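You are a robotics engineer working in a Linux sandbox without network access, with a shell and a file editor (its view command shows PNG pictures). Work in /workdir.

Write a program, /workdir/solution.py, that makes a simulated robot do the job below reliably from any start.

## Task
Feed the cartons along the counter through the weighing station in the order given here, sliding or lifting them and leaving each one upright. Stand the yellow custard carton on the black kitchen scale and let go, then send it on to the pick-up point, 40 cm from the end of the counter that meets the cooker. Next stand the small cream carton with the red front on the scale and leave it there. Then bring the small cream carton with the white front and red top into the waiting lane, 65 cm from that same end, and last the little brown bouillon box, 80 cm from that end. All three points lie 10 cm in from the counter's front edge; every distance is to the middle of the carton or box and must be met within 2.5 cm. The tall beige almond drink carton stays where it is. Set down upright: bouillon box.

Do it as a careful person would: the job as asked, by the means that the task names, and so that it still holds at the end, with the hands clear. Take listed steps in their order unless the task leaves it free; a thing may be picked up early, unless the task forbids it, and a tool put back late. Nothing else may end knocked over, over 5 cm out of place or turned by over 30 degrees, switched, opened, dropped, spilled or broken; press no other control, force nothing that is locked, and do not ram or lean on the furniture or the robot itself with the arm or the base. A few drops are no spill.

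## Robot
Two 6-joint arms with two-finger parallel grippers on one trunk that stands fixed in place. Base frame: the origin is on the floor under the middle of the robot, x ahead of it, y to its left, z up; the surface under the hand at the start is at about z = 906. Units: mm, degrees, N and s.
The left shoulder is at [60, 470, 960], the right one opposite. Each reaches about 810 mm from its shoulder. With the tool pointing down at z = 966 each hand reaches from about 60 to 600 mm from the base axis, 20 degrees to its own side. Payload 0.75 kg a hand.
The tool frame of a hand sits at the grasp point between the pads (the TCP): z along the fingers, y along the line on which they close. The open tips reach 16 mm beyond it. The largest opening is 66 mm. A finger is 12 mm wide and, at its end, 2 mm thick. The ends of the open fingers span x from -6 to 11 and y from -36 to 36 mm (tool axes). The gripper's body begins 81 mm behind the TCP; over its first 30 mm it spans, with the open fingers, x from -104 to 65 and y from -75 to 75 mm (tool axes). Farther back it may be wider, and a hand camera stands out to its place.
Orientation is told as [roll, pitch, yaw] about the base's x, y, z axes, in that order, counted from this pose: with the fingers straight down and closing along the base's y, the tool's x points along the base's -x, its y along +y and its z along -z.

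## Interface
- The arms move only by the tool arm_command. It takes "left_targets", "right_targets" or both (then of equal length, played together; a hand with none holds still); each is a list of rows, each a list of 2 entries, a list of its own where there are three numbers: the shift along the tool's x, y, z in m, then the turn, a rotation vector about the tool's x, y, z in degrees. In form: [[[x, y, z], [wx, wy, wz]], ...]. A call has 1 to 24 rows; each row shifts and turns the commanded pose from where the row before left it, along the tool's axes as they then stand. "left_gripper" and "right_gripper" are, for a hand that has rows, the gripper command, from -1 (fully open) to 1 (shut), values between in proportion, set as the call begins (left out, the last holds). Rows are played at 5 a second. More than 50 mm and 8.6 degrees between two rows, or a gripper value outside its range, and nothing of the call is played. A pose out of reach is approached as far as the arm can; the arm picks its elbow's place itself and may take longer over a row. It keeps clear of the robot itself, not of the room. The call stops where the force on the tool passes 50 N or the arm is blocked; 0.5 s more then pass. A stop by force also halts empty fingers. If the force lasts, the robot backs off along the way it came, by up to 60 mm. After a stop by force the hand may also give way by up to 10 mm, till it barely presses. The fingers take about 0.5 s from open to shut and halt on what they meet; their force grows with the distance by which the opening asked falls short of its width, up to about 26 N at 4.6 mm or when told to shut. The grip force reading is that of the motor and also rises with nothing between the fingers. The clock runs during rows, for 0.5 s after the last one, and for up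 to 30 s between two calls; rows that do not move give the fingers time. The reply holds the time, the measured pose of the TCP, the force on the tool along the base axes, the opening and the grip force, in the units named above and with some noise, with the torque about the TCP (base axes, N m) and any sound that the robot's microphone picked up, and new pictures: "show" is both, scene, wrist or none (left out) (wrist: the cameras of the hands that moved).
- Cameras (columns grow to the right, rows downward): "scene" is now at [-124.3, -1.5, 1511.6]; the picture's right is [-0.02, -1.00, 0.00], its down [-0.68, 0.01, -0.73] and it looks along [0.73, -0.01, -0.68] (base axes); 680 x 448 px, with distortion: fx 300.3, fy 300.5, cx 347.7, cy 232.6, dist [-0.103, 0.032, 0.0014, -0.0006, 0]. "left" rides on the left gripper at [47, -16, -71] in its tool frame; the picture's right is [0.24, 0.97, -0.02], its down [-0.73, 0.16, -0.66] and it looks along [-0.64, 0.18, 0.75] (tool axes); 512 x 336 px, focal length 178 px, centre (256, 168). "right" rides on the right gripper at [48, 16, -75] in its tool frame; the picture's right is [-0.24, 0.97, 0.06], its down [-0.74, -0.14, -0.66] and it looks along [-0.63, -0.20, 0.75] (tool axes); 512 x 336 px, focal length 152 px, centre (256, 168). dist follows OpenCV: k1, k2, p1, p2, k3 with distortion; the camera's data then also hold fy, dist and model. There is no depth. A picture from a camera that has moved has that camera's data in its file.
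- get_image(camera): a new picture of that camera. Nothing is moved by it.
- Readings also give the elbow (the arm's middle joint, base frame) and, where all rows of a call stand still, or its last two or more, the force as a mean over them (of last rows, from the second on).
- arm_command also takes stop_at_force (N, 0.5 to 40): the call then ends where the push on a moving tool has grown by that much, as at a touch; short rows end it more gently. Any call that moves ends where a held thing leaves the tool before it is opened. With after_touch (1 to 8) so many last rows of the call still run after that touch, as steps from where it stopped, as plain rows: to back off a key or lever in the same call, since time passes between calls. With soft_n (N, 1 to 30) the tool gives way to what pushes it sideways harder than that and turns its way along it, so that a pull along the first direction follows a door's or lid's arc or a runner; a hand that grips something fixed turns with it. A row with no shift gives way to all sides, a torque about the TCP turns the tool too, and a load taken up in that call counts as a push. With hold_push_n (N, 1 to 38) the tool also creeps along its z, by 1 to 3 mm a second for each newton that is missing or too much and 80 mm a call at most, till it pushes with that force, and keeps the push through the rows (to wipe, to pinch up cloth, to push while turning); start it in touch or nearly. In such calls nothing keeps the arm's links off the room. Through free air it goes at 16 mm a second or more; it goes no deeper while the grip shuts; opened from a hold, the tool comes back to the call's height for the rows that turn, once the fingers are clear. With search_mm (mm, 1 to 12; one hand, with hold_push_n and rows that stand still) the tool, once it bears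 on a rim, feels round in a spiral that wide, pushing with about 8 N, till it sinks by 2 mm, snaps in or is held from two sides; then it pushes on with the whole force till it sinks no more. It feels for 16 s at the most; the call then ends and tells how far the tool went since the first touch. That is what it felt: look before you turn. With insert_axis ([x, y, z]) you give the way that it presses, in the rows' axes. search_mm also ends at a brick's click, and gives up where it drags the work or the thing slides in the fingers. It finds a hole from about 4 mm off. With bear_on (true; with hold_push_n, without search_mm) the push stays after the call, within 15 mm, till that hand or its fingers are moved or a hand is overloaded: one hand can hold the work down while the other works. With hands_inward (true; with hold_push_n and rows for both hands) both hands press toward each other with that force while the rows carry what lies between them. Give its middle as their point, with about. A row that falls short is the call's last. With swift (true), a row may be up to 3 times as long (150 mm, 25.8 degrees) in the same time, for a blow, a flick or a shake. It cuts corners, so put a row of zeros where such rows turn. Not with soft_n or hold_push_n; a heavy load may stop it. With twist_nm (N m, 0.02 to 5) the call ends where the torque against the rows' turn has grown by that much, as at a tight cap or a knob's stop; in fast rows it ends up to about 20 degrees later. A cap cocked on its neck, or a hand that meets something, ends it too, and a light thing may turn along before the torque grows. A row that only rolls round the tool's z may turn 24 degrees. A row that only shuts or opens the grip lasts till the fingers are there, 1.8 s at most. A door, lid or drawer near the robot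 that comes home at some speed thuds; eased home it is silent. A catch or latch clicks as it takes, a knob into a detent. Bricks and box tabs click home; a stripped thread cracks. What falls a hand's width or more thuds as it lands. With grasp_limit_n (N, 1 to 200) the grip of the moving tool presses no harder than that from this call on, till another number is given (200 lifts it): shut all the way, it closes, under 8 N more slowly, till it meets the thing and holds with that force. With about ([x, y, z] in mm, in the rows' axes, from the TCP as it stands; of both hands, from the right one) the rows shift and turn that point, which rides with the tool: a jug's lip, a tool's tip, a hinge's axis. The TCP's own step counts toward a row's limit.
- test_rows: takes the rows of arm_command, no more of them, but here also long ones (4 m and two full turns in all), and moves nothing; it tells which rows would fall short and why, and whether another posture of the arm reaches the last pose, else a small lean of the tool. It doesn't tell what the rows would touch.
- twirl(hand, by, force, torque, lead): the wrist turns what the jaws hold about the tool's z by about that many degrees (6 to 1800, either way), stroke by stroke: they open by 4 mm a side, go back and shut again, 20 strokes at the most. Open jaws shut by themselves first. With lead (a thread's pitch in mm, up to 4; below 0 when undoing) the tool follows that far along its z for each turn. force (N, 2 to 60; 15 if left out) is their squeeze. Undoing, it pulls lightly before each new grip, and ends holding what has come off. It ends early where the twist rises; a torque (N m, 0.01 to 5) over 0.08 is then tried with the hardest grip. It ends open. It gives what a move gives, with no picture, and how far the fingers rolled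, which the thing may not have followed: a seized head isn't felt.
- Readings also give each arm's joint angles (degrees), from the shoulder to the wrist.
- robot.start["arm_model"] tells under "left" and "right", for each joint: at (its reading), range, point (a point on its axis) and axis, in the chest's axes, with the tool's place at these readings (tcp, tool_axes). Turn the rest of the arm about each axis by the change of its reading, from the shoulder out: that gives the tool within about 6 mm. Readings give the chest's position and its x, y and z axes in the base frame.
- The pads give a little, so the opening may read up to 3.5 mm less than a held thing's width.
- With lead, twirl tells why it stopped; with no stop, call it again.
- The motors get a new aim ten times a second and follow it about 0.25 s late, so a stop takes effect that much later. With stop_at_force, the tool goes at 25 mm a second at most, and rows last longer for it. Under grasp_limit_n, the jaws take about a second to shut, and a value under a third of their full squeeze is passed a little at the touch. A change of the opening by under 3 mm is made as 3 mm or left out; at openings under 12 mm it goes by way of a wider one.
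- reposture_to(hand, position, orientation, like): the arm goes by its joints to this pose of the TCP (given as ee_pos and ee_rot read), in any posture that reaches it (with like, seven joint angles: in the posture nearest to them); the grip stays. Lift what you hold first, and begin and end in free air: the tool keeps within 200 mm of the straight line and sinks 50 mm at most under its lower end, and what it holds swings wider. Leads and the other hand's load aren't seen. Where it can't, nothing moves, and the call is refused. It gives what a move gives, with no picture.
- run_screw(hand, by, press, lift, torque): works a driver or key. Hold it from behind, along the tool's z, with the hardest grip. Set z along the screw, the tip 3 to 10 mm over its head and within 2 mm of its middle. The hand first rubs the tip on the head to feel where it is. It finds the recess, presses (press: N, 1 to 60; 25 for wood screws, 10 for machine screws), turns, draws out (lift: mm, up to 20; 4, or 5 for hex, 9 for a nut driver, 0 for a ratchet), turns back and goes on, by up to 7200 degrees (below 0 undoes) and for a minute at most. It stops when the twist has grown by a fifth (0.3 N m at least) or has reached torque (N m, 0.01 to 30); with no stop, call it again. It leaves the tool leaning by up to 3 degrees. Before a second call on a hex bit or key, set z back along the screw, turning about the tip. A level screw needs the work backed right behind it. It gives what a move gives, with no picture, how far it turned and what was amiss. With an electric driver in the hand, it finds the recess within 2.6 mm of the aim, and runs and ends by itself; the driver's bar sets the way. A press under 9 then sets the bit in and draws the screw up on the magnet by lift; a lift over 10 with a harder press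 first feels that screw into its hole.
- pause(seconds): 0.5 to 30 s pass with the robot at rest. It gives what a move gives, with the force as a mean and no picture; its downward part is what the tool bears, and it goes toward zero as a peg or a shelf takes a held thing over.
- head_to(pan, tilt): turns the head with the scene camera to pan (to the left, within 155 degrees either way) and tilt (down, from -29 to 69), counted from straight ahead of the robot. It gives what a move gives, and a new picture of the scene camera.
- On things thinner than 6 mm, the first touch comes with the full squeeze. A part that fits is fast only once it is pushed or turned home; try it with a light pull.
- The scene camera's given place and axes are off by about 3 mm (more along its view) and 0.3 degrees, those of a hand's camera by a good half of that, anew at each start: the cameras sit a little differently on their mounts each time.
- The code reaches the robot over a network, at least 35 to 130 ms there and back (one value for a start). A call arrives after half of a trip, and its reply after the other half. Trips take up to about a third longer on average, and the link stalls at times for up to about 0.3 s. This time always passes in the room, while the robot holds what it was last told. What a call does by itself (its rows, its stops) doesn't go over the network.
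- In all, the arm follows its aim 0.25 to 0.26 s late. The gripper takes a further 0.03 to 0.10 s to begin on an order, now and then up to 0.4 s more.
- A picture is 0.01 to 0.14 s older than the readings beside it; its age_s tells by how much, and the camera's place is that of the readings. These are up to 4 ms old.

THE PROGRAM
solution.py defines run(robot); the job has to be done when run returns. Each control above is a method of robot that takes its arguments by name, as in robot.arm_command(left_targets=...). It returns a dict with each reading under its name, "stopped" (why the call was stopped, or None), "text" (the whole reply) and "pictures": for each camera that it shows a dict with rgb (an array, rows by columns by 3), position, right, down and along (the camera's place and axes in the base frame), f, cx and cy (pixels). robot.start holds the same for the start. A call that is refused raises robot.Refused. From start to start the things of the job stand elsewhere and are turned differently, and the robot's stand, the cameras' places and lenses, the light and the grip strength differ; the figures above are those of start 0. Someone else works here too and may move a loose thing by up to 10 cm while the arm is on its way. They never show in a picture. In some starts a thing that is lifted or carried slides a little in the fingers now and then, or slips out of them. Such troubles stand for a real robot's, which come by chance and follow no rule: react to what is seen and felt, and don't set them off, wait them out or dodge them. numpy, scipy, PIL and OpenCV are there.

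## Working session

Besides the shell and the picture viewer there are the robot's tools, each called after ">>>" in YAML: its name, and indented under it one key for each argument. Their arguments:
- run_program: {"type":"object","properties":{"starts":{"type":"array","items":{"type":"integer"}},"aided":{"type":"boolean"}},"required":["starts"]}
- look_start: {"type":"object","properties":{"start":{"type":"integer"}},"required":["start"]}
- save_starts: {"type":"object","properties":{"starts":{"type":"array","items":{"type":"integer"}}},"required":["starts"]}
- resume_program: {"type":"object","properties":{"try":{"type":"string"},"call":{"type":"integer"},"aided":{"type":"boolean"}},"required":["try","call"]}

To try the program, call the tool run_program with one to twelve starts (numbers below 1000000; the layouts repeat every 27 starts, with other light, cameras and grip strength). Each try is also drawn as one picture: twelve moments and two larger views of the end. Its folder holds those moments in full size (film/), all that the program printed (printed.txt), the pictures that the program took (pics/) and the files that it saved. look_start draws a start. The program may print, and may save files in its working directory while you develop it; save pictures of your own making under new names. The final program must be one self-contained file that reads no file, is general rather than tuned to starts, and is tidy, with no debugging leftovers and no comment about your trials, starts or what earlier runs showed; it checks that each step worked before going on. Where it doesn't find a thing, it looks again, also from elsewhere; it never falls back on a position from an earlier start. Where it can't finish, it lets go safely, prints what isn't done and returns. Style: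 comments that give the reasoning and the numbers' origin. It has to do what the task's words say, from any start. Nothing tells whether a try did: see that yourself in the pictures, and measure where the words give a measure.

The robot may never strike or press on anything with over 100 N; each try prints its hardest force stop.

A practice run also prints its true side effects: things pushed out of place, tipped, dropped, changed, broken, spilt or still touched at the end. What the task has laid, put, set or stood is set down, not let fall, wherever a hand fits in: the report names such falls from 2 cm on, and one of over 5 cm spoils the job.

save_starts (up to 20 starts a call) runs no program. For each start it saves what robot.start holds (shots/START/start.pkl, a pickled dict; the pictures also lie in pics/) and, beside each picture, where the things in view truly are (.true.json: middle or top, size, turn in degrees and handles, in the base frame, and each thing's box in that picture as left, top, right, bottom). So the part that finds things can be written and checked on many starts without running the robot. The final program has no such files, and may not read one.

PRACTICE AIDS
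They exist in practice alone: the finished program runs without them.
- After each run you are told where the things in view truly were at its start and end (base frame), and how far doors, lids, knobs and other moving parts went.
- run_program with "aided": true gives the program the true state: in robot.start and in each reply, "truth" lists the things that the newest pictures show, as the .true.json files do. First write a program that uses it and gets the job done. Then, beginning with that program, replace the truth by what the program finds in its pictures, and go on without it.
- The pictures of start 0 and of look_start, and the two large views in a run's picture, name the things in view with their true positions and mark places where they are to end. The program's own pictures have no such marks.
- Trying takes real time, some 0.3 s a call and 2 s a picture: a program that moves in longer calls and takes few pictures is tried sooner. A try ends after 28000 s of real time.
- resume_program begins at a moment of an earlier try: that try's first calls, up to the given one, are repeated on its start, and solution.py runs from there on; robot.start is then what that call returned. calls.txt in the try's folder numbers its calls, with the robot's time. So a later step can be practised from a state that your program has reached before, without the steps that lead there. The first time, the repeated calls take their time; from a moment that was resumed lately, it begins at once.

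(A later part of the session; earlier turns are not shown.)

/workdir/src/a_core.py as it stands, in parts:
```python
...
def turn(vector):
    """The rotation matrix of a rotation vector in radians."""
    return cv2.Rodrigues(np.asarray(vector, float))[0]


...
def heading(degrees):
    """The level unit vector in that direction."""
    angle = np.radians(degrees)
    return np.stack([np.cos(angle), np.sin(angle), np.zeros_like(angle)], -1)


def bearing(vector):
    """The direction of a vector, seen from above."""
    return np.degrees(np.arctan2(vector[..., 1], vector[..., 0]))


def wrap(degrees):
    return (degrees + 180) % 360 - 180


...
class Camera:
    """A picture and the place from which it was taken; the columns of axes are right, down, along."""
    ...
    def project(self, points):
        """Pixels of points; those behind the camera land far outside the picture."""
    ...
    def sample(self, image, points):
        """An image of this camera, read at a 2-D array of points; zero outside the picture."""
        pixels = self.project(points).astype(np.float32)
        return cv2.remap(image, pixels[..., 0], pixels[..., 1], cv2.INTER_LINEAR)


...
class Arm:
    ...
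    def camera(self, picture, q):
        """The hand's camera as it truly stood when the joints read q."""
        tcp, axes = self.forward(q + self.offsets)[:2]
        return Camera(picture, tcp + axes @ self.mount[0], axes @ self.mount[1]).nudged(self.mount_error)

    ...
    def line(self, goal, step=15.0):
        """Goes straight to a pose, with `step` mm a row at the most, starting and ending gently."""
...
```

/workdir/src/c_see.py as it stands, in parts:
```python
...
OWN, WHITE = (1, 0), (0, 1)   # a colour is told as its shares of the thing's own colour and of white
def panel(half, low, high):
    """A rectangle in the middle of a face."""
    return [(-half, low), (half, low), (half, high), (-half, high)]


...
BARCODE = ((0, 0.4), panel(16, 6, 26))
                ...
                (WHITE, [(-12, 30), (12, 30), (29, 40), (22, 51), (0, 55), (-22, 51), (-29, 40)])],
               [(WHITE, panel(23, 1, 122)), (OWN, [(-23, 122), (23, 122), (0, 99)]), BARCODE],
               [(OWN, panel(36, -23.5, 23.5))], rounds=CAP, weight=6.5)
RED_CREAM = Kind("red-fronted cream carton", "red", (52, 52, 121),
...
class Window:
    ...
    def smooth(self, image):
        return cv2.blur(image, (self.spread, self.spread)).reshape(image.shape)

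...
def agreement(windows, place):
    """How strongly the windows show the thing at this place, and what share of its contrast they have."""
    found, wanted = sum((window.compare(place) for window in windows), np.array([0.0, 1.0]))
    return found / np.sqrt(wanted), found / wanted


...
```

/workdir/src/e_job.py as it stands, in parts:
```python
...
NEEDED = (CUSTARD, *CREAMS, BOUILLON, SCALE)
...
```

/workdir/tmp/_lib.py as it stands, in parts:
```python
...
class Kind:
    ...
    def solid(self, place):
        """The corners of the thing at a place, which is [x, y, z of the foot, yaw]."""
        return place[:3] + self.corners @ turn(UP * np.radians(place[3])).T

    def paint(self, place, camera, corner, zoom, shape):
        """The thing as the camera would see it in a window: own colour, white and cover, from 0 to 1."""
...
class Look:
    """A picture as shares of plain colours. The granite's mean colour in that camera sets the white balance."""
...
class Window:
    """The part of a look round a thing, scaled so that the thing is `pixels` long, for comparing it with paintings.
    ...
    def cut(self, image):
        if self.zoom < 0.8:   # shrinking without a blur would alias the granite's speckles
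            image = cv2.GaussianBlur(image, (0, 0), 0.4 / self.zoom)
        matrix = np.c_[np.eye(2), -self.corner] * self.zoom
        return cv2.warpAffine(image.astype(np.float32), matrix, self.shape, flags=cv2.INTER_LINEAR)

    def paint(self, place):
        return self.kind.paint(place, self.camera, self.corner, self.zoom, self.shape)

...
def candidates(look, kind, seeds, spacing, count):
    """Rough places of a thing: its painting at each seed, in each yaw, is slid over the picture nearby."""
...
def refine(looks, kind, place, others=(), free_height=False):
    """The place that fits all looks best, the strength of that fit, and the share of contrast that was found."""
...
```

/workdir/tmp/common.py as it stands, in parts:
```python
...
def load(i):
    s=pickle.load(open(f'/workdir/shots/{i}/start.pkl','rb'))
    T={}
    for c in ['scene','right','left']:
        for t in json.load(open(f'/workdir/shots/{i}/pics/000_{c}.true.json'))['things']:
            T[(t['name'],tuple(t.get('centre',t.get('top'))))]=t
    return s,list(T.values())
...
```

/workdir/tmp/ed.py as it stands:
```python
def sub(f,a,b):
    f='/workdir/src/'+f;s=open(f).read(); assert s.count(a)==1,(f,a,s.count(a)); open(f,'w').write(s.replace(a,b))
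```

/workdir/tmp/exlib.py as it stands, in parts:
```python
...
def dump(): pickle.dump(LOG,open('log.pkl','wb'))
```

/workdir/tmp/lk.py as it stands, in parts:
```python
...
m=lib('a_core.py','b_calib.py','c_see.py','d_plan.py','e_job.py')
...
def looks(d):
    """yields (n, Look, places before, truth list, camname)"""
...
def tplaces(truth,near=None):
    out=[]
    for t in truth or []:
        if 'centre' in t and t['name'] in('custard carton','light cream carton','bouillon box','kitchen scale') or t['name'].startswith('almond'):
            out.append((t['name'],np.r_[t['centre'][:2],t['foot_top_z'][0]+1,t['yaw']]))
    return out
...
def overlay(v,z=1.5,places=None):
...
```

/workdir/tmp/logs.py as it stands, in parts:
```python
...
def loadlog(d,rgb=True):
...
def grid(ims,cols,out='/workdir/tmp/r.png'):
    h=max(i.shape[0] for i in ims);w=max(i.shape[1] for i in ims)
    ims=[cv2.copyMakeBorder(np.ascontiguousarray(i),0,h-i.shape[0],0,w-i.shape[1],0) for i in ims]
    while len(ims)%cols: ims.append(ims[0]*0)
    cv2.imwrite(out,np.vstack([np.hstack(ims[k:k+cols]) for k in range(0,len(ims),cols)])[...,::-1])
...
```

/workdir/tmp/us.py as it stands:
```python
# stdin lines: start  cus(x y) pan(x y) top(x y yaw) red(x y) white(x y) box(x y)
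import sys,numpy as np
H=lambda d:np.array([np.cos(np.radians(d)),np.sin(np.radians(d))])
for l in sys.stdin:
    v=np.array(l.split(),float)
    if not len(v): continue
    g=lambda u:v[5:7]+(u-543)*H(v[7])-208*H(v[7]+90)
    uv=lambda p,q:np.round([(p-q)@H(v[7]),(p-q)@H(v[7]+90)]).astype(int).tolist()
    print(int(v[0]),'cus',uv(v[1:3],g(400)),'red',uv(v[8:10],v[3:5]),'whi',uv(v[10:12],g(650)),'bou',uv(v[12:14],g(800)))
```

```bash
cd /workdir && python3 tmp/us.py <<'EOF'
56 411 113 693 78 632 -15 -84 685 84 436 -141 444 -294
67 374 92 614 61 585 -67 -92 606 72 370 -162 365 -311
74 406 107 634 -6 627 -8 -83 625 -16 428 -141 448 -289
64 404 89 642 -34 627 -29 -85 631 -48 427 -161 441 -303
57 441 -197 692 -292 669 -320 -84 689 -293 469 -445 483 -590
62 440 -447 613 -613 509 -688 -131 614 -615 276 -630 181 -740
EOF
for s in 56 67; do echo == $s; grep -v 'settle\|recheck *$' runs/024_start$s/trace.txt | cut -c1-190; done; grep -h 'EXC\|pick False\|LOST' runs/024_start{74,64,57,62}/trace.txt
```

```text
56 cus [-7, 2] red [-7, -7] whi [-2, 0] bou [1, -8]
67 cus [-9, -8] red [-11, -8] whi [-5, -4] bou [-5, -3]
74 cus [2, 3] red [9, -10] whi [1, -6] bou [0, -4]
64 cus [6, -4] red [13, -12] whi [7, -3] bou [0, -1]
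57 cus [-3, -6] red [1, -3] whi [-4, -4] bou [-8, -5]
62 cus [6, -2] red [1, 2] whi [2, -6] bou [-3, -5]
== 56
  6 search 1 sca[460 361   0 278] cus[627 345   0  87] red[750 329   0 110] whi[871 291   0  55] bou[934 188   0  95] ble[858 479   0   0] alm[668 560   0  87] 8s
 17 calib right 5 level 912.2 [ 0.3 -0.3  0.3 -0.5 -2.5  1.9] [ 0.4  0.6 -0.1 -0.1  0.1  0.1] [-0.1 -0.7  3.8  0.2 -0.  -0. ]
 17 search 5 sca[459 362   0 277] cus[623 346   0  89] red[749 330   0 111] whi[868 291   0  55] bou[930 187   0  95] ble[855 479   0  15] alm[668 566   0  88] 97s
 18 PLAN custa right tilt 70 az [16. 22.] via [623 276] goal [550 175   0] lift 14.0 21s
 21   recheck cus[-6 -2  0]
 27  pick True gap 25.8 28 0.5 [-0.2  0.5  1.2 -0.6]
 37   recheck cus[-1  3  1]
 37 PLAN custa left tilt 70 az [-19. -31.] via [437 206] goal [450 369  18] lift 14.0 9s
 50 calib left 5 level 912.2 [-0.8 -0.1  0.   1.9 -1.7 -2.4] [ 1.3 -0.8  0.  -0.1  0.   0. ] [-0.1 -0.7  3.8  0.2 -0.  -0. ]
 53   recheck cus[ 5  0 -3]
 59  pick True gap 26.0 45 0.71 [-1.4  0.3  0.3  0.6]
 64 EXC in send Stop('stopped in row 2 (left hand): the force on the tool passed its limit at 50 N (the readings are from after the stop); the commanded pose is now t
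 64 EXC in follow Stop('stopped in row 2 (left hand): the force on the tool passed its limit at 50 N (the readings are from after the stop); the commanded pose is now t
 74 DELIVERED custa the scale 14.0
 74 PLAN custa left tilt 70 az [-16. -23.] via [425 234] goal [400 100   0] lift 14.0 25s
 83  pick True gap 25.8 43 0.73 [1.2 1.2 0.6 1. ]
 93 DELIVERED custa 400 6.0
 93 PLAN red-f right tilt 60 az [ 7. 26.] via [649 220] goal [550 110   0] lift 14.0 12s
 99   recheck cus[5 3 7]
105  pick True gap 26.0 33 0.6 [-4.7  1.6  2.9  0.1]
116 PLAN red-f left tilt 70 az [-23. -31.] via [552 177] goal [450 369  18] lift 14.0 8s
122   recheck red[ 4 -1 -3]
128  pick True gap 26.0 38 0.67 [-1.2  0.6  0.6  0.9]
137 DELIVERED red-f the scale 14.7
137 PLAN white right tilt 42 az [12. 41.] via [759 195] goal [650 100   0] lift 14.0 0s
149  pick True gap 26.2 33 0.59 [-1.5  1.4  1.7  0.5]
159 DELIVERED white 650 0.5
159 PLAN bouil right tilt 50 az [95. 70.] via [865 143] goal [800 100   0] lift 14.0 0s
168  pick True gap 23.6
176 DELIVERED bouil 800 4.9
179   recheck bou[ 1 -4  2]
179 REVIEW [6.6, 14.7, 0.5, 6.0] sca[459 362   0 277] cus[394 101   0  78] red[450 368  18 119] whi[649 100   0  84] bou[804  96   0  70] ble[855 479   0  15] alm[668 566   0  88] corner [27
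== 67
  5 search 1 sca[425 322   0 273] cus[584 280   0  82] red[720 276   0 235] whi[852 231   0 132] bou[905 106   0  87] ble[936 432   0   2] alm[643 487   0  97] 9s
 18 calib right 5 level 911.5 [ 0.3 -0.   0.4 -0.2 -0.7 -4.9] [ 1.   2.9 -0.6 -0.1  0.1  0. ] [ 1.4  1.   4.5 -0.2  0.1  0. ]
 18 search 4 sca[419 319   0 273] cus[578 275   0  85] red[711 271   0  55] whi[840 225   0 133] bou[892 102   0  87] ble[920 421   0 -39] alm[632 477   0 107] 84s
 19 PLAN custa right tilt 50 az [38. 55.] via [578 205] goal [485 110   0] lift 14.0 12s
 28  pick True gap 25.4 38 0.57 [-0.6 -0.3 -0.7 -1.3]
 37 PLAN custa left tilt 65 az [-70. -51.] via [385 279] goal [410 325  18] lift 14.0 1s
 50 calib left 5 level 911.5 [ 1.1  0.4 -0.1 -4.1  0.7  0.1] [ 0.6 -1.6 -2.8  0.   0.1  0.1] [ 1.4  1.   4.5 -0.2  0.1  0. ]
 53   recheck cus[ 1 -3 -8]
 58  pick False gap 46.9 29 0.52 [ 2.6 -6.6 -4.3  0.1]
 61   recheck cus[-2  6  1]
 61 PLAN custa left tilt 65 az [-70. -51.] via [386 280] goal [410 325  18] lift 14.0 1s
 70  pick True gap 22.4 28 0.49 [ 1.6 -5.3 -3.  -1.6]
 80   recheck cus[-8 11  2]
 80 PLAN custa left tilt 65 az [-58. -51.] via [404 321] goal [410 325  18] lift 14.0 0s
 88  pick False gap 45.9 25 0.49 [ 3.4 -6.7 -3.7 -0.4]
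 91   recheck cus[-4  5  3]
 91 PLAN custa left tilt 60 az [-36. -36.] via [405 321] goal [410 325  18] lift 14.0 0s
100  pick True gap 25.4 39 0.61 [ 2.1 -1.1 -1.9  0.2]
108   recheck cus[-4  6  1]
108 DELIVERED custa the scale 21.2
108 PLAN custa left tilt 60 az [-36. -35.] via [402 120] goal [400 100   0] lift 14.0 1s
117  pick True gap 25.1 38 0.61 [ 3.6 -3.1 -2.5 -0.8]
125 DELIVERED custa 400 4.7
125 PLAN red-f right tilt 42 az [27. 51.] via [630 190] goal [550 110   0] lift 14.0 10s
131   recheck cus[-3  3  1]
137  pick True gap 26.1 35 0.6 [-2.7 -0.1  1.7 -0.3]
146 PLAN red-f left tilt 60 az [-29. -36.] via [453 206] goal [410 325  18] lift 14.0 2s
152   recheck red[ 2  3 -2]
158  pick True gap 25.7 42 0.82 [-1.2  0.8  1.4  0.2]
168 DELIVERED red-f the scale 19.0
168 PLAN white right tilt 42 az [15. 45.] via [745 163] goal [650 100   0] lift 14.0 0s
181  pick True gap 26.1 32 0.58 [-0.5  1.5  0.  -1.4]
190 DELIVERED white 650 3.3
190 PLAN bouil right tilt 10 az [87. 87.] via [846 101] goal [800 100   0] lift 14.0 0s
198  pick True gap 23.8
205   recheck bou[ 3  0 -1]
205 DELIVERED bouil 800 0.9
208 REVIEW [9.1, 19.0, 3.3, 0.9] sca[419 319   0 273] cus[394  93   0 119] red[406 322  18  70] whi[651  97   0 161] bou[800  99   0  85] ble[920 421   0 -39] alm[632 477   0 107] corner [29
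```

```bash
cd /workdir && python3 - <<'EOF'
import pickle,glob,numpy as np
for pre in ('021','024'):
    E=[]
    for f in sorted(glob.glob(f'runs/{pre}_start*/log.pkl')):
        L=pickle.load(open(f,'rb'))
        e=[(r['got']-r['want'])[2] for n,k,r in L if n=='note' and k=='follow' and r['load']>1]
        E+=e
        if pre=='024': print(f[5:16],np.round(e).astype(int).tolist())
    print(pre,np.percentile(E,[0,2,10,50,90,98,100]).round(1))
EOF
```

```text
021 [-8.4 -5.5 -3.2  0.5  2.5  5.4  6. ]
024_start56 [-4, 1, -5, -1, 4, 2, -5, 0, -31, 31, 2, -4, 9, 1, 1, 2, -4, 0, -2, -2, 3, -3, -4, 1, 1, 0, 1, 2, -1, -1, -2, 4, 3, -6, 2, 4, 0, 3, 0]
024_start57 [-5, 0, 3, 7, 1, -4, 3, -8, 0, 2, 3, -2, 3, 3, -3, 4, 1, -1, 1, 2, 1, 1]
024_start62 [-3, 4, -1, 1, -3, -3, 1, 2, 2, -1, 1, 0, 1, 1, -2, 3, 1, 1, 2]
024_start64 [-1, 3, 2, 2, -3, 1, -9, -1, 6, 0, -2, 2, 1, -2, 2, -2, 1, -2, 0, 1]
024_start67 [-8, 0, -1, 5, 1, -11, 0, 4, 4, 2, 1, -5, 0, 4, 1, -3, -7, -1, 2, -3, -4, 0, 4, 1, 0, -7, 0, 10, 0, 1, 0, -2, -1, 3, 1]
024_start74 [-5, -2, 7, 1, 1, -1, -4, 5, 0, 2, -12, -11, 1, 4, 3, -3, 0, -9, 2, -4, 0, 2, 1, 0, 1, -2, 0, 0, 4, 2]
024 [-31.3 -10.2  -4.3   0.6   3.8   6.7  30.5]
```

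```bash
cd /workdir && cat tmp/lk.py tmp/logs.py; ls runs/024_start67/pics | head -50 | tr '\n' ' '; sed -n '/^ 50 /,/^108 DEL/p' runs/024_start67/trace.txt | cut -c1-150
```

```text
import sys;sys.path.insert(0,'/workdir/tmp')
from logs import *
m=lib('a_core.py','b_calib.py','c_see.py','d_plan.py','e_job.py')
KINDS={k.name:k for k in (m.CUSTARD,m.RED_CREAM,m.WHITE_CREAM,m.BOUILLON,m.SCALE,m.ALMOND,m.BLENDER)}
def looks(d):
    """yields (n, Look, places before, truth list, camname)"""
    L=loadlog(d);pics=[];n=-1;out=[]
    for name,kw,r in L:
        if name!='note':
            n+=1
            for c,p in r['pictures'].items(): pics.append((n,c,p,r.get('truth')))
        elif kw=='look':
            k,c,p,t=[x for x in pics if np.allclose(x[2]['position'],r['given'])][-1]
            cam=m.Camera(p,r['pos'],r['axes']);h,w=p['rgb'].shape[:2]
            out.append(dict(n=k,cam=c,look=m.Look(cam,np.unpackbits(r['mask'])[:h*w].reshape(h,w),r['granite']),places={KINDS[a]:b for a,b in r['places'].items()},truth=t,counter=m.Counter(*r['counter'])))
    return out
def tplaces(truth,near=None):
    out=[]
    for t in truth or []:
        if 'centre' in t and t['name'] in('custard carton','light cream carton','bouillon box','kitchen scale') or t['name'].startswith('almond'):
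            out.append((t['name'],np.r_[t['centre'][:2],t['foot_top_z'][0]+1,t['yaw']]))
    return out
def draw(im,cam,kind,place,col,z=1):
    s=kind.solid(place).copy()
    if kind.capped: s[1::2,2]=place[2]+121.5
    P=cam.project(s)
    for a in range(8):
        for b in (1,2,4):
            if not a&b and P[[a,a|b]].min()>-3000: cv2.line(im,tuple((P[a]*z*16).astype(int)),tuple((P[a|b]*z*16).astype(int)),col,1,cv2.LINE_AA,4)
    if kind.capped:
        r=cam.project(place[:3]+13*m.heading(np.arange(0,360,20.))+m.CAP_TOP*m.UP)
        if r.min()>-3000: cv2.polylines(im,[(r*z*16).astype(np.int32)],True,col,1,cv2.LINE_AA,4)
def overlay(v,z=1.5,places=None):
    cam=v['look'].camera;im=cv2.resize(cam.picture['rgb'],None,fx=z,fy=z,interpolation=cv2.INTER_CUBIC)
    for k,p in (places or v['places']).items():
        if k is not m.BLENDER: draw(im,cam,k,p,(0,255,255),z)
    for name,p in tplaces(v['truth']):
        k={'cus':m.CUSTARD,'lig':m.RED_CREAM,'bou':m.BOUILLON,'kit':m.SCALE,'alm':m.ALMOND}[name[:3]]
        draw(im,cam,k,p,(0,255,0),z)
    cv2.putText(im,str(v['n']),(5,20),0,.7,(255,0,255),2)
    return im
if __name__=='__main__':
    V=looks(sys.argv[1]);ns=[int(a) for a in sys.argv[2:]]
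    grid([overlay(v,1.5 if v['cam']!='scene' else 1.125) for v in V if v['n'] in ns],2)
import pickle,glob,os,cv2,json,numpy as np
def loadlog(d,rgb=True):
    L=pickle.load(open(d+'/log.pkl','rb'))
    files={c:sorted(glob.glob(f'{d}/pics/*_{c}.png')) for c in('scene','left','right')}
    n={c:0 for c in files}
    for name,kw,r in L:
        if name=='note': continue
        for c,p in r['pictures'].items():
            f=files[c][n[c]];n[c]+=1;p['file']=f
            assert np.allclose(json.load(open(f[:-3]+'json'))['position'],p['position'],atol=.2),f
            if rgb: p['rgb']=cv2.imread(f)[...,::-1].copy()
    return L
def grid(ims,cols,out='/workdir/tmp/r.png'):
    h=max(i.shape[0] for i in ims);w=max(i.shape[1] for i in ims)
    ims=[cv2.copyMakeBorder(np.ascontiguousarray(i),0,h-i.shape[0],0,w-i.shape[1],0) for i in ims]
    while len(ims)%cols: ims.append(ims[0]*0)
    cv2.imwrite(out,np.vstack([np.hstack(ims[k:k+cols]) for k in range(0,len(ims),cols)])[...,::-1])
def lib(*parts):
    import types
    m=types.ModuleType('m');src=''.join(open('/workdir/src/'+p).read() for p in parts)
    open('/workdir/tmp/_lib.py','w').write(src)
    exec(compile(src,'/workdir/tmp/_lib.py','exec'),m.__dict__);return m
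class Fake:
    def __init__(s,L): s.start=L[0][2]
np.set_printoptions(precision=1,suppress=True,linewidth=200)
def views(m,f,pick=lambda v:True):
    D=pickle.load(open(f,'rb'))
    for v in D['views']:
        if not pick(v): continue
        p=dict(v['p']);p['rgb']=cv2.imread(p['file'])[...,::-1].copy()
        c=m.Camera(p,v['pos'],v['axes']);h,w=p['rgb'].shape[:2]
        v['level']=D['level'];v['run']=os.path.basename(f)[:-4]
        yield c,np.unpackbits(v['mask'])[:h*w].reshape(h,w),v
000_left.json 000_left.png 000_right.json 000_right.png 000_scene.json 000_scene.png 005_scene.json 005_scene.png 006_scene.json 006_scene.png 010_right.json 010_right.png 013_right.json 013_right.png 015_right.json 015_right.png 018_right.json 018_right.png 020_right.json 020_right.png 023_right.json 023_right.png 024_scene.json 024_scene.png 027_right.json 027_right.png 028_scene.json 028_scene.png 030_right.json 030_right.png 037_scene.json 037_scene.png 047_right.json 047_right.png 054_left.json 054_left.png 057_left.json 057_left.png 059_left.json 059_left.png 061_left.json 061_left.png 064_left.json 064_left.png 066_left.json 066_left.png 067_scene.json 067_scene.png 069_left.json 069_left.png  50 calib left 5 level 911.5 [ 1.1  0.4 -0.1 -4.1  0.7  0.1] [ 0.6 -1.6 -2.8  0.   0.1  0.1] [ 1.4  1.   4.5 -0.2  0.1  0. ]
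 51    settle [ 1.2 -0.1  3.7]
 53   recheck
 53   recheck cus[ 1 -3 -8]
 57    settle [0.2 4.4 3.5] -> [ 0.3 -0.1  0.1] 1
 58  pick False gap 46.9 29 0.52 [ 2.6 -6.6 -4.3  0.1]
 61   recheck cus[-2  6  1]
 61 PLAN custa left tilt 65 az [-70. -51.] via [386 280] goal [410 325  18] lift 14.0 1s
 62    settle [-0.3  0.3 -1.5]
 64   recheck
 64   recheck
 68    settle [-0.6  5.7  3.1] -> [-0.2  0.5 -0.2] 1
 70  pick True gap 22.4 28 0.49 [ 1.6 -5.3 -3.  -1.6]
 71   recheck
 73    settle [  0.9  -2.6 -10.7] -> [ 3.8 -3.6  0.2] 1
 76    settle [0.8 2.6 2. ]
 77    settle [-0.7  1.2  1.3]
 80   recheck cus[-8 11  2]
 80 PLAN custa left tilt 65 az [-58. -51.] via [404 321] goal [410 325  18] lift 14.0 0s
 81    settle [-1.2  0.5  3.6]
 83   recheck
 83   recheck
 87    settle [-3.7  4.3  3.2] -> [1.4 0.2 0. ] 1
 88  pick False gap 45.9 25 0.49 [ 3.4 -6.7 -3.7 -0.4]
 91   recheck cus[-4  5  3]
 91 PLAN custa left tilt 60 az [-36. -36.] via [405 321] goal [410 325  18] lift 14.0 0s
 92    settle [-0.6  0.7  0.3]
 94   recheck
 94   recheck
 98    settle [-4.   3.1  3.1] -> [0.6 2.3 0.4] 1
100  pick True gap 25.4 39 0.61 [ 2.1 -1.1 -1.9  0.2]
101   recheck
103    settle [ 1.3 -1.5 -5. ] -> [ 2.7 -0.9  0.1] 1
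104    settle [1.5 1.6 3.9]
105    settle [-0.9  0.2  1.4]
108   recheck cus[-4  6  1]
108 DELIVERED custa the scale 21.2
```

```bash
cd /workdir && python3 - <<'EOF'
import sys;sys.path.insert(0,'tmp')
from lk import *
V=looks('runs/024_start67');print([(v['n'],v['cam']) for v in V if 50<v['n']<100])
W=[v for v in V if v['cam']=='left' and 50<v['n']<100]
grid([overlay(v,1.4) for v in (W[0],W[1],W[-2],W[-1])],2)
EOF
```

```text
[(52, 'left'), (53, 'scene'), (55, 'left'), (61, 'left'), (63, 'left'), (64, 'scene'), (66, 'left'), (71, 'scene'), (80, 'left'), (82, 'left'), (83, 'scene'), (85, 'left'), (91, 'left'), (93, 'left'), (94, 'scene'), (96, 'left')]
```

View /workdir/tmp/r.png

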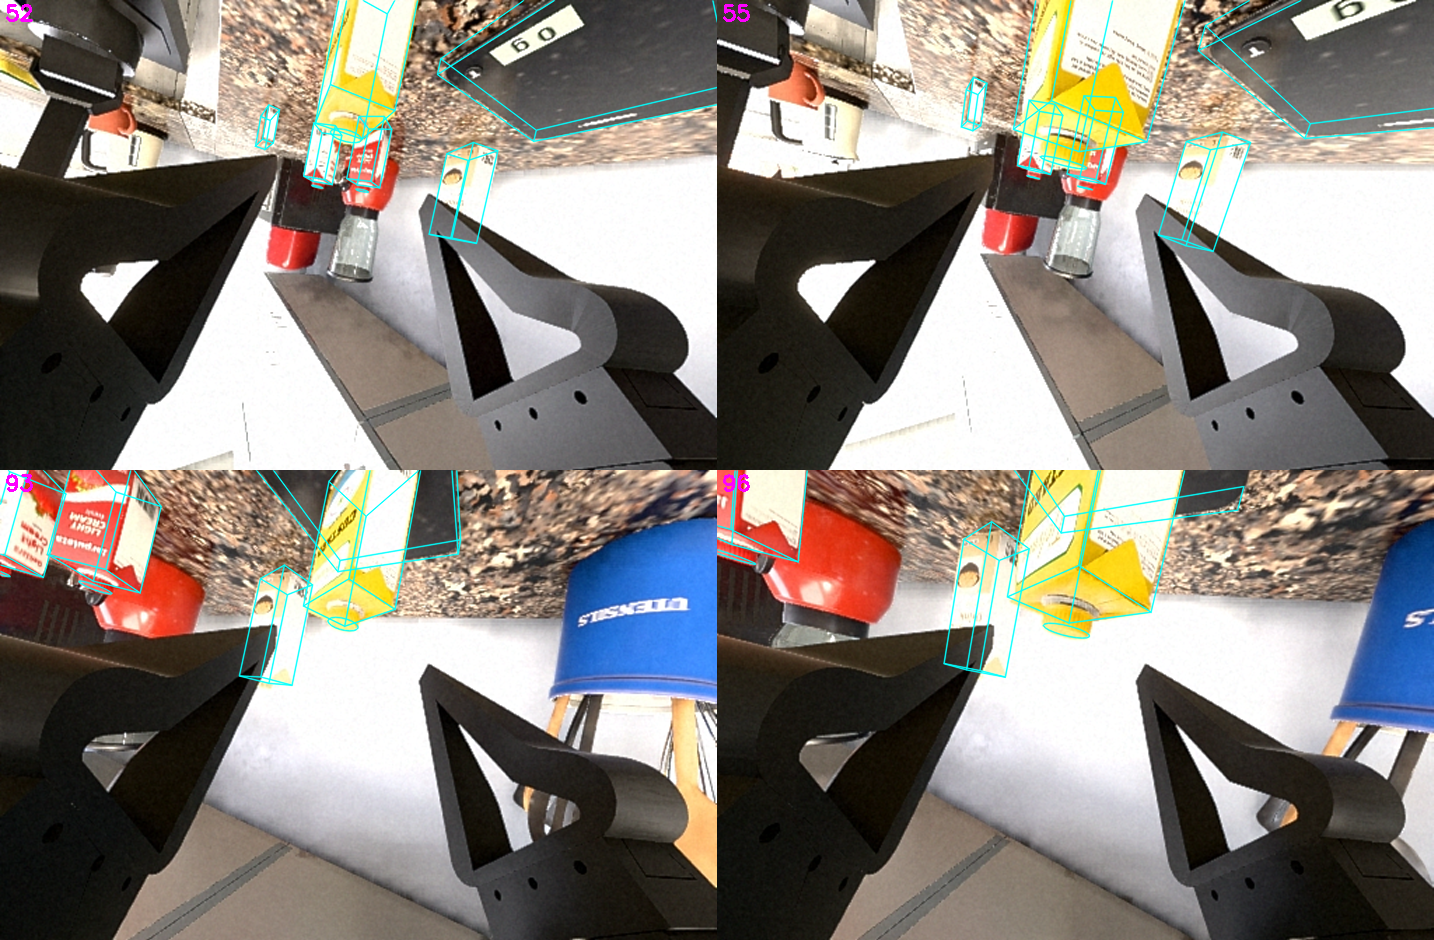

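```bash
cd /workdir && cat > tmp/nf.py <<'EOF'
import sys;sys.path.insert(0,'/workdir/tmp')
from lk import *
def picks(d):
    V=looks(d);out=[]
    for a,b,c in zip(V,V[1:],V[2:]):
        if a['cam']!='scene' and b['cam']=='scene' and c['cam']==a['cam'] and b['n']==a['n']+1 and c['n']<=b['n']+3:
            cam=c['look'].camera
            k=min((k for k in c['places'] if k in m.NEEDED[:4]),key=lambda k:np.linalg.norm(c['places'][k][:3]+k.height*m.UP-cam.position-110*cam.axes[:,2]))
            if np.linalg.norm(a['look'].camera.position-cam.position)>40: out.append((k,a,c))
    return out
def unwrap(look,kind,place,face,z=4):
    R=m.turn(m.UP*np.radians(place[3]))
    if face<4:
        n,ac=m.heading(90.*face),m.heading(90.*face+90);w=kind.half[1-face%2]+8
        b,a=np.mgrid[140:-5:-1/z,-w:w:1/z];P=kind.half[face%2]*n+a[...,None]*ac+b[...,None]*m.UP
    else:
        b,a=np.mgrid[-45:45:1/z,-45:45:1/z];P=np.stack([a,b,a*0+122],-1)
    return look.camera.sample(look.camera.picture['rgb'],place[:3]+P@R.T)
if __name__=='__main__':
    P=picks('runs/024_start67');print([(k.name[:3],c['n']) for k,a,c in P])
    k,a,c=P[1];p=c['places'][k];s=m.refine([c['look'],a['look']],k,p,[],True);print(p,s)
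    ims=[]
    for pl in (p,s[0]):
        w=m.Window(c['look'],k,p,[],300,30);ims+=[w.cut(c['look'].camera.picture['rgb']).clip(0,255).astype(np.uint8)]
        pa=w.paint(pl);e=cv2.Canny((pa[...,0]*255).astype(np.uint8),50,100)|cv2.Canny((pa[...,2]*255).astype(np.uint8),50,100);ims[-1][e>0]=(0,0,255)
    ims.append((np.dstack([w.seen,w.seen[...,1:]])*255).astype(np.uint8))
    grid([cv2.resize(i,None,fx=1.5,fy=1.5) for i in ims],3)
EOF
python3 tmp/nf.py
```

```text
[('cus', 24), ('cus', 55), ('cus', 66), ('cus', 85), ('cus', 96), ('cus', 113), ('red', 133), ('red', 154), ('whi', 175), ('bou', 195)]
[386.1  -0.  911.5  93.6] (array([388.8,  -6.6, 907.1,  93.7]), np.float64(28.924935270152165), np.float64(0.5220082919228198))
```

View /workdir/tmp/r.png

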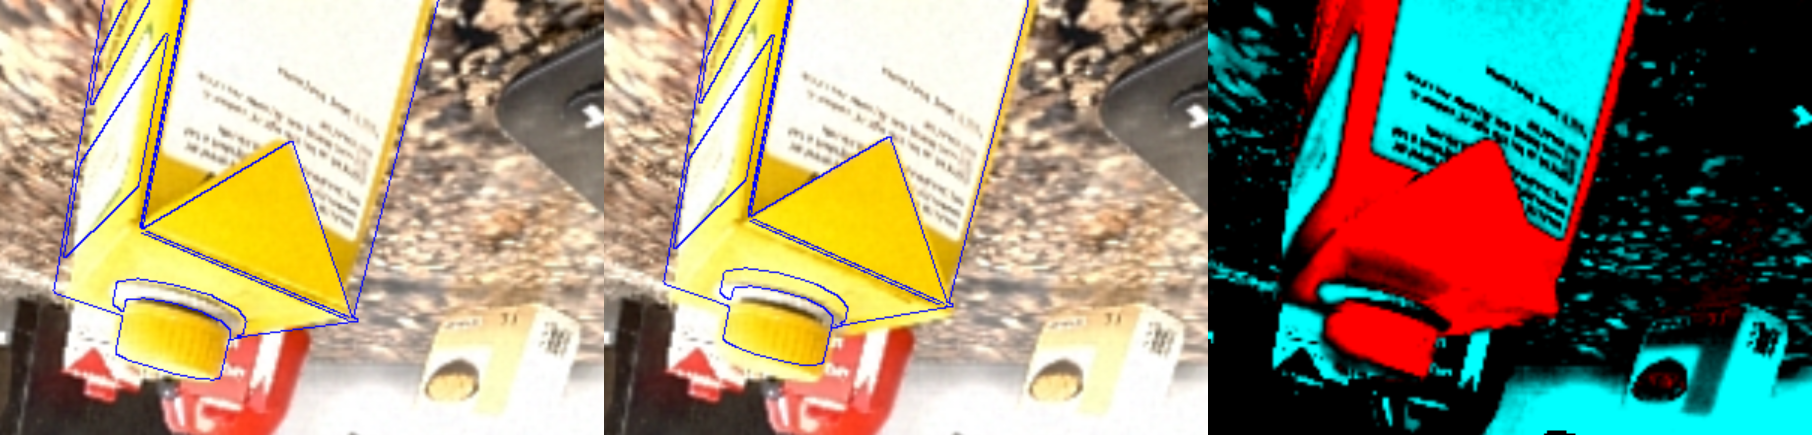

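```bash
cd /workdir && cat > tmp/nf2.py <<'EOF'
from nf import *
import multiprocessing as mp
def one(d):
    out=[]
    try: P=picks(d)
    except Exception as e: return out
    for k,a,c in P:
        f=lambda v:(v['look'].camera.picture,v['look'].camera.position,v['look'].camera.axes,v['look'].hidden)
        L=loadlog(d,False);g=[r['granite'] for n,kw,r in L if n=='note' and kw=='look' and r['n']==c['n']][0]
        out.append(dict(run=d,n=c['n'],kind=k.name,far=f(a),near=f(c),granite=g,places={q.name:p for q,p in c['places'].items()},truth=tplaces(c['truth'])))
    return out
D=sorted(glob.glob('/workdir/runs/019_*')+glob.glob('/workdir/runs/02[0134]_*'))
R=sum(mp.Pool(2).map(one,D,1),[]);pickle.dump(R,open('/workdir/tmp/picks.pkl','wb'));print(len(R))
EOF
cd tmp && time python3 nf2.py && cat > nf3.py <<'EOF'
from nf import *
import multiprocessing as mp
R=pickle.load(open('/workdir/tmp/picks.pkl','rb'))
mk=lambda r,w:m.Look(m.Camera(*r[w][:3]),r[w][3],r['granite'])
def fit(r):
    k=KINDS[r['kind']];p=r['places'][k.name];near,far=mk(r,'near'),mk(r,'far')
    oth=[KINDS[n].solid(q) for n,q in r['places'].items() if n not in(k.name,'scale','blender')]
    return max((m.refine([near,far],k,g,oth,k.capped) for g in [p]+m.candidates(near,k,[p[:3]],30,2)),key=lambda f:f[1])
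def fiti(i): return fit(R[i])
if __name__=='__main__':
    F=mp.Pool(2).map(fiti,range(len(R)));pickle.dump(F,open(f'/workdir/tmp/fits_{sys.argv[1]}.pkl','wb'))
    for k in m.NEEDED[:4]:
        E=[]
        for r,f in zip(R,F):
            if r['kind']==k.name:
                d=f[0]-r['places'][k.name];b=m.bearing(f[0][:3]-r['near'][1]);E.append([d[:3]@m.heading(b),d[:3]@m.heading(b+90),d[2],f[1],100*f[2]])
        E=np.array(E);print(k.name[:5],len(E),'mean',E.mean(0),'sd',E.std(0),'min',E.min(0),'max',E.max(0))
    ims=[]
    for k in m.NEEDED[:3]:
        for faces in ((0,2),(1,3),(4,)):
            S=0;Wt=0
            for r,f in zip(R,F):
                if r['kind']!=k.name: continue
                for w in('near','far'):
                    l=mk(r,w)
                    for face in faces:
                        n=m.heading(f[0][3]+90*face) if face<4 else m.UP;ray=l.camera.position-f[0][:3]-100*m.UP-30*n
                        if ray@n/np.linalg.norm(ray)>(0.6 if face<4 else 0.45):
                            u=unwrap(l,k,f[0],face).astype(float);S=S+u;Wt=Wt+(u.sum(2,keepdims=True)>0)
            im=(S/np.maximum(Wt,1)).astype(np.uint8)
            if face<4:
                for z in range(0,141,10): cv2.line(im,(0,(140-z)*4),(10,(140-z)*4),(0,0,255));cv2.putText(im,str(z),(10,(140-z)*4+4),0,.35,(0,0,255))
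            for a in range(-30,31,10): x=im.shape[1]//2+4*a;cv2.line(im,(x,im.shape[0]-14),(x,im.shape[0]),(0,0,255))
            ims.append(im)
    grid([ims[i] for i in (0,1,3,4,6,7,2,5,8)],6)
EOF
time python3 nf3.py old
```

```text
136
custa 60 mean [ 0.8  0.1 -0.7 48.4 74.9] sd [ 2.2  0.6  1.2  7.8 11. ] min [-2.5 -1.4 -4.4 24.7 48.7] max [ 8.2  1.9  1.4 56.7 89.4]
red-f 28 mean [-1.5  0.2  1.2 39.6 69. ] sd [1.5 0.8 1.  3.7 6.3] min [-4.7 -1.4 -0.5 31.3 59.4] max [ 1.2  2.3  3.  46.2 82. ]
white 25 mean [-0.5  0.2  0.  37.7 69. ] sd [1.5 0.7 1.1 2.9 6.8] min [-3.9 -1.5 -1.9 31.8 57.5] max [ 1.8  2.2  2.5 42.8 81.3]
bouil 23 mean [ 0.4  0.1  0.  31.2 62.6] sd [1.2 0.5 0.  3.2 6.3] min [-0.9 -0.9  0.  25.4 53.1] max [ 5.6  1.8  0.  38.8 73. ]
real	0m17.174s
user	0m29.136s
sys	0m2.992s

real	0m43.337s
user	1m1.627s
sys	0m2.843s
```

View /workdir/tmp/r.png

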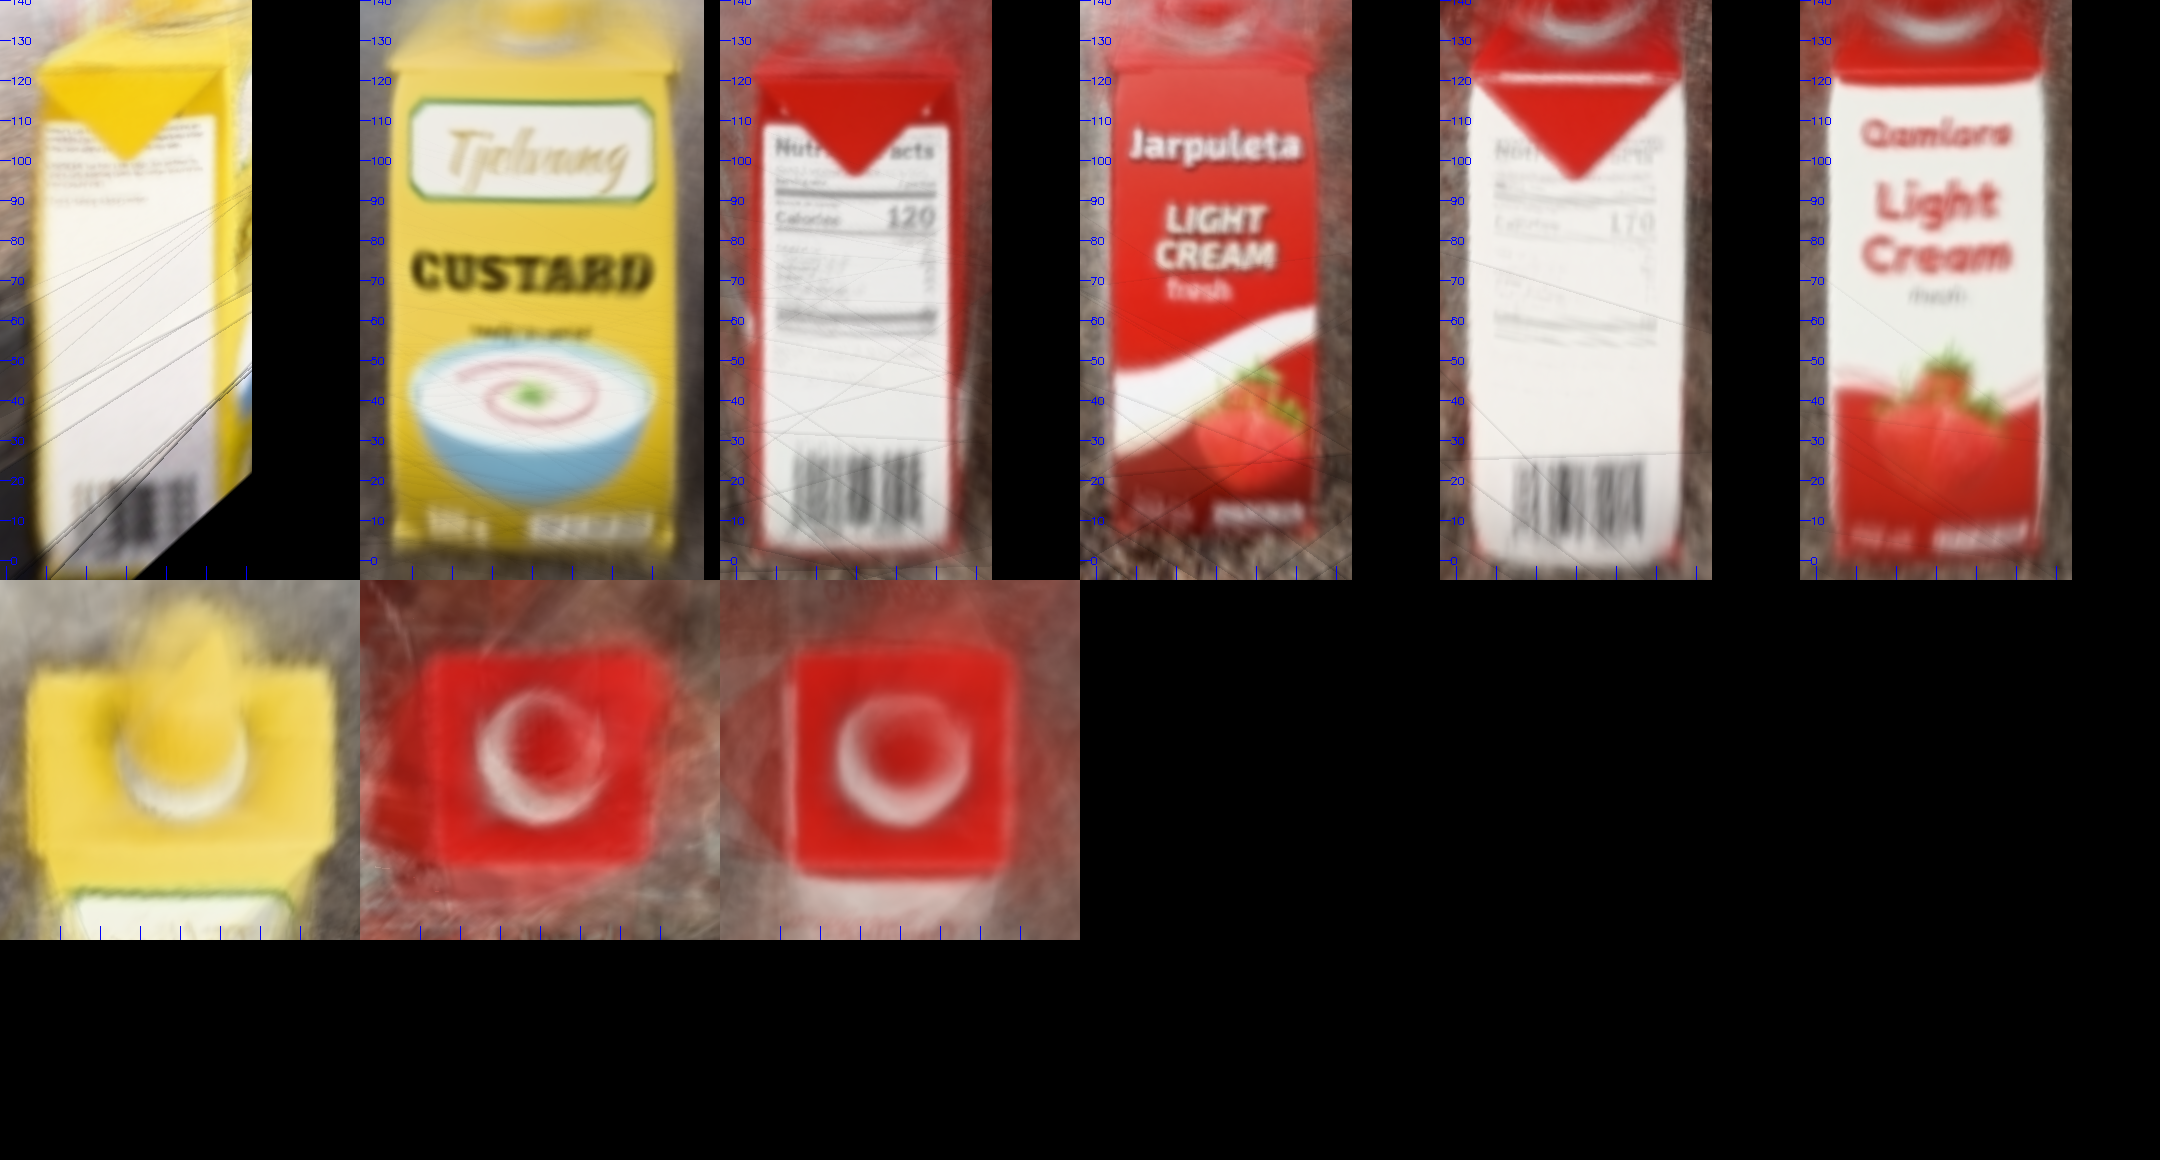

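```bash
cd /workdir/tmp && cat > e4.py <<'EOF'
from ed import sub
sub('c_see.py','''               [(WHITE, panel(23, 1, 122)), (OWN, [(-23, 122), (23, 122), (0, 99)]), BARCODE],
''','''               [(OWN, panel(23.5, 1, 122)), (WHITE, panel(20.5, 3, 108)), (OWN, [(-23, 122), (23, 122), (0, 98)]),
                BARCODE],
''')
EOF
python3 e4.py && python3 nf3.py new && cat > nf4.py <<'EOF'
from nf3 import *
from scipy.optimize import minimize
def capfit(a):
    i,f=a;r=R[i];k=KINDS[r['kind']];near=mk(r,'near');p=f[0]
    w=m.Window(near,k,p,[],260,30);w.spread=13;w.evening=w.clear/(w.smooth(w.clear)+1e-3)
    c=p[:3]+128*m.UP;ray=c-near.camera.position;ray/=np.linalg.norm(ray);side=np.cross(m.UP,ray);side/=np.linalg.norm(side);up=np.cross(ray,side)
    px=(near.camera.project(c)-w.corner)*w.zoom;rad=np.linalg.norm(near.camera.project(c+24*side)-near.camera.project(c))*w.zoom
    yy,xx=np.mgrid[:w.shape[1],:w.shape[0]];w.clear=w.clear*np.float32(np.hypot(xx-px[0],yy-px[1])<rad)[...,None];w.seen*=w.clear;w.evening=w.clear/(w.smooth(w.clear)+1e-3)
    b=minimize(lambda x:-m.agreement([w],p+np.r_[x[0]*side+x[1]*up,0])[0],[0,0],method='Nelder-Mead',options=dict(initial_simplex=[[0,0],[1.5,0],[0,1.5]],xatol=.05))
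    return np.r_[b.x,np.degrees(np.arcsin(-ray[2]))]
if __name__=='__main__':
  for tag in sys.argv[1:]:
    F=pickle.load(open(f'fits_{tag}.pkl','rb'))
    for k in m.NEEDED[:3]:
        E=np.array(mp.Pool(2).map(capfit,[(i,f) for i,f in enumerate(F) if R[i]['kind']==k.name]))
        print(tag,k.name[:5],'mean',E.mean(0),'sd',E.std(0),'min',E.min(0),'max',E.max(0))
EOF
python3 nf4.py old new
```

```text
custa 60 mean [ 0.6  0.1 -0.5 49.5 76.5] sd [2.1 0.6 1.1 6.1 8.9] min [-2.6 -1.5 -3.7 28.3 50.3] max [ 8.7  1.1  1.9 56.7 89.1]
red-f 28 mean [-1.5  0.2  1.2 39.6 69. ] sd [1.5 0.8 1.  3.7 6.3] min [-4.7 -1.4 -0.5 31.3 59.4] max [ 1.2  2.3  3.  46.2 82. ]
white 25 mean [-0.5  0.2  0.  37.7 69. ] sd [1.5 0.7 1.1 2.9 6.8] min [-3.9 -1.5 -1.9 31.8 57.5] max [ 1.8  2.2  2.5 42.8 81.3]
bouil 23 mean [ 0.4  0.1  0.  31.2 62.6] sd [1.2 0.5 0.  3.2 6.3] min [-0.9 -0.9  0.  25.4 53.1] max [ 5.6  1.8  0.  38.8 73. ]
old custa mean [-0.1  0.4 14.6] sd [0.7 0.8 7. ] min [-1.3 -0.7  3.6] max [ 1.9  3.6 27.8]
old red-f mean [-0.  -0.1 14.8] sd [0.5 0.7 7.3] min [-1.  -1.6  4.8] max [ 0.8  1.9 26.5]
old white mean [ 0.1  0.2 26.1] sd [0.3 0.4 2.1] min [-0.6 -0.6 19.3] max [ 1.   0.7 30.2]
new custa mean [-0.2  0.2 14.6] sd [0.6 0.6 7.1] min [-1.9 -0.8  3.5] max [ 1.4  2.1 27.8]
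new red-f mean [-0.  -0.1 14.8] sd [0.5 0.7 7.3] min [-1.  -1.6  4.8] max [ 0.8  1.9 26.5]
new white mean [ 0.1  0.2 26.1] sd [0.3 0.4 2.1] min [-0.6 -0.6 19.3] max [ 1.   0.7 30.2]
```

```bash
cd /workdir/tmp && cat > nf5.py <<'EOF'
from nf4 import *
F=pickle.load(open(f'fits_{sys.argv[1]}.pkl','rb'));ims=[]
for i,(r,f) in enumerate(zip(R,F)):
    k=KINDS[r['kind']];d=f[0]-r['places'][k.name]
    if k.capped and (np.linalg.norm(d[:3])>4.3 or '24_start67' in r['run'] and k is m.CUSTARD):
        b=m.bearing(f[0][:3]-r['near'][1]);t=[q for n,q in r['truth'] if np.linalg.norm((q-f[0])[:2])<25]
        print(r['run'][-11:],r['n'],k.name[:3],np.r_[d[:3]@m.heading(b),d[2]],round(f[2],2),'view',round(m.wrap(2*(b-f[0][3]-90))/2),'cap',capfit((i,f)),'true',[np.r_[(f[0]-q)[:3]@m.heading(b),(f[0]-q)[2]] for q in t])
        if np.linalg.norm(d[:3])>4.8:
            l=mk(r,'near');w=m.Window(l,k,f[0],[],260,20);ims+=[w.cut(l.camera.picture['rgb']).clip(0,255).astype(np.uint8)]
            pa=w.paint(f[0]);e=cv2.Canny((pa[...,0]*255).astype(np.uint8),50,100)|cv2.Canny((pa[...,2]*255).astype(np.uint8),50,100);ims[-1][e>0]=(0,0,255)
grid(ims[:10],5)
EOF
python3 nf5.py new
```

```text
020_start45 52 cus [ 7.2 -3.7] 0.59 view -56 cap [ 0.2  1.1 15.8] true [array([-0.1, -4.6]), array([15.8, 13.4])]
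021_start38 58 red [-3.8  2.9] 0.59 view -42 cap [ 0.5 -0.2 13.8] true []
021_start38 77 whi [-3.9  2.5] 0.62 view 32 cap [ 0.2  0.2 27.8] true []
021_start52 59 red [-4.4  2.4] 0.64 view -4 cap [-0.2  0.1 26.5] true []
024_start56 101 red [-4.7  2.9] 0.6 view -19 cap [-0.   0.6 11.7] true []
024_start57 78 whi [-3.8  1.3] 0.74 view -13 cap [-0.2  0.7 27.9] true []
024_start67 24 cus [-1.6  0.1] 0.59 view 37 cap [ 1.1  0.5 21.2] true []
024_start67 55 cus [ 2.6 -0.9] 0.67 view -71 cap [-0.3  0.9 10.5] true []
024_start67 66 cus [ 4.5 -1.5] 0.66 view -72 cap [-0.2  1.6 10.9] true []
024_start67 85 cus [ 8.7 -3.7] 0.72 view -83 cap [-1.9  2.1 11.5] true []
024_start67 96 cus [ 2.3 -1.6] 0.67 view -58 cap [-0.2  1.  15.8] true []
024_start67 113 cus [ 3.6 -1.2] 0.67 view -59 cap [-0.6  0.6 15.4] true []
```

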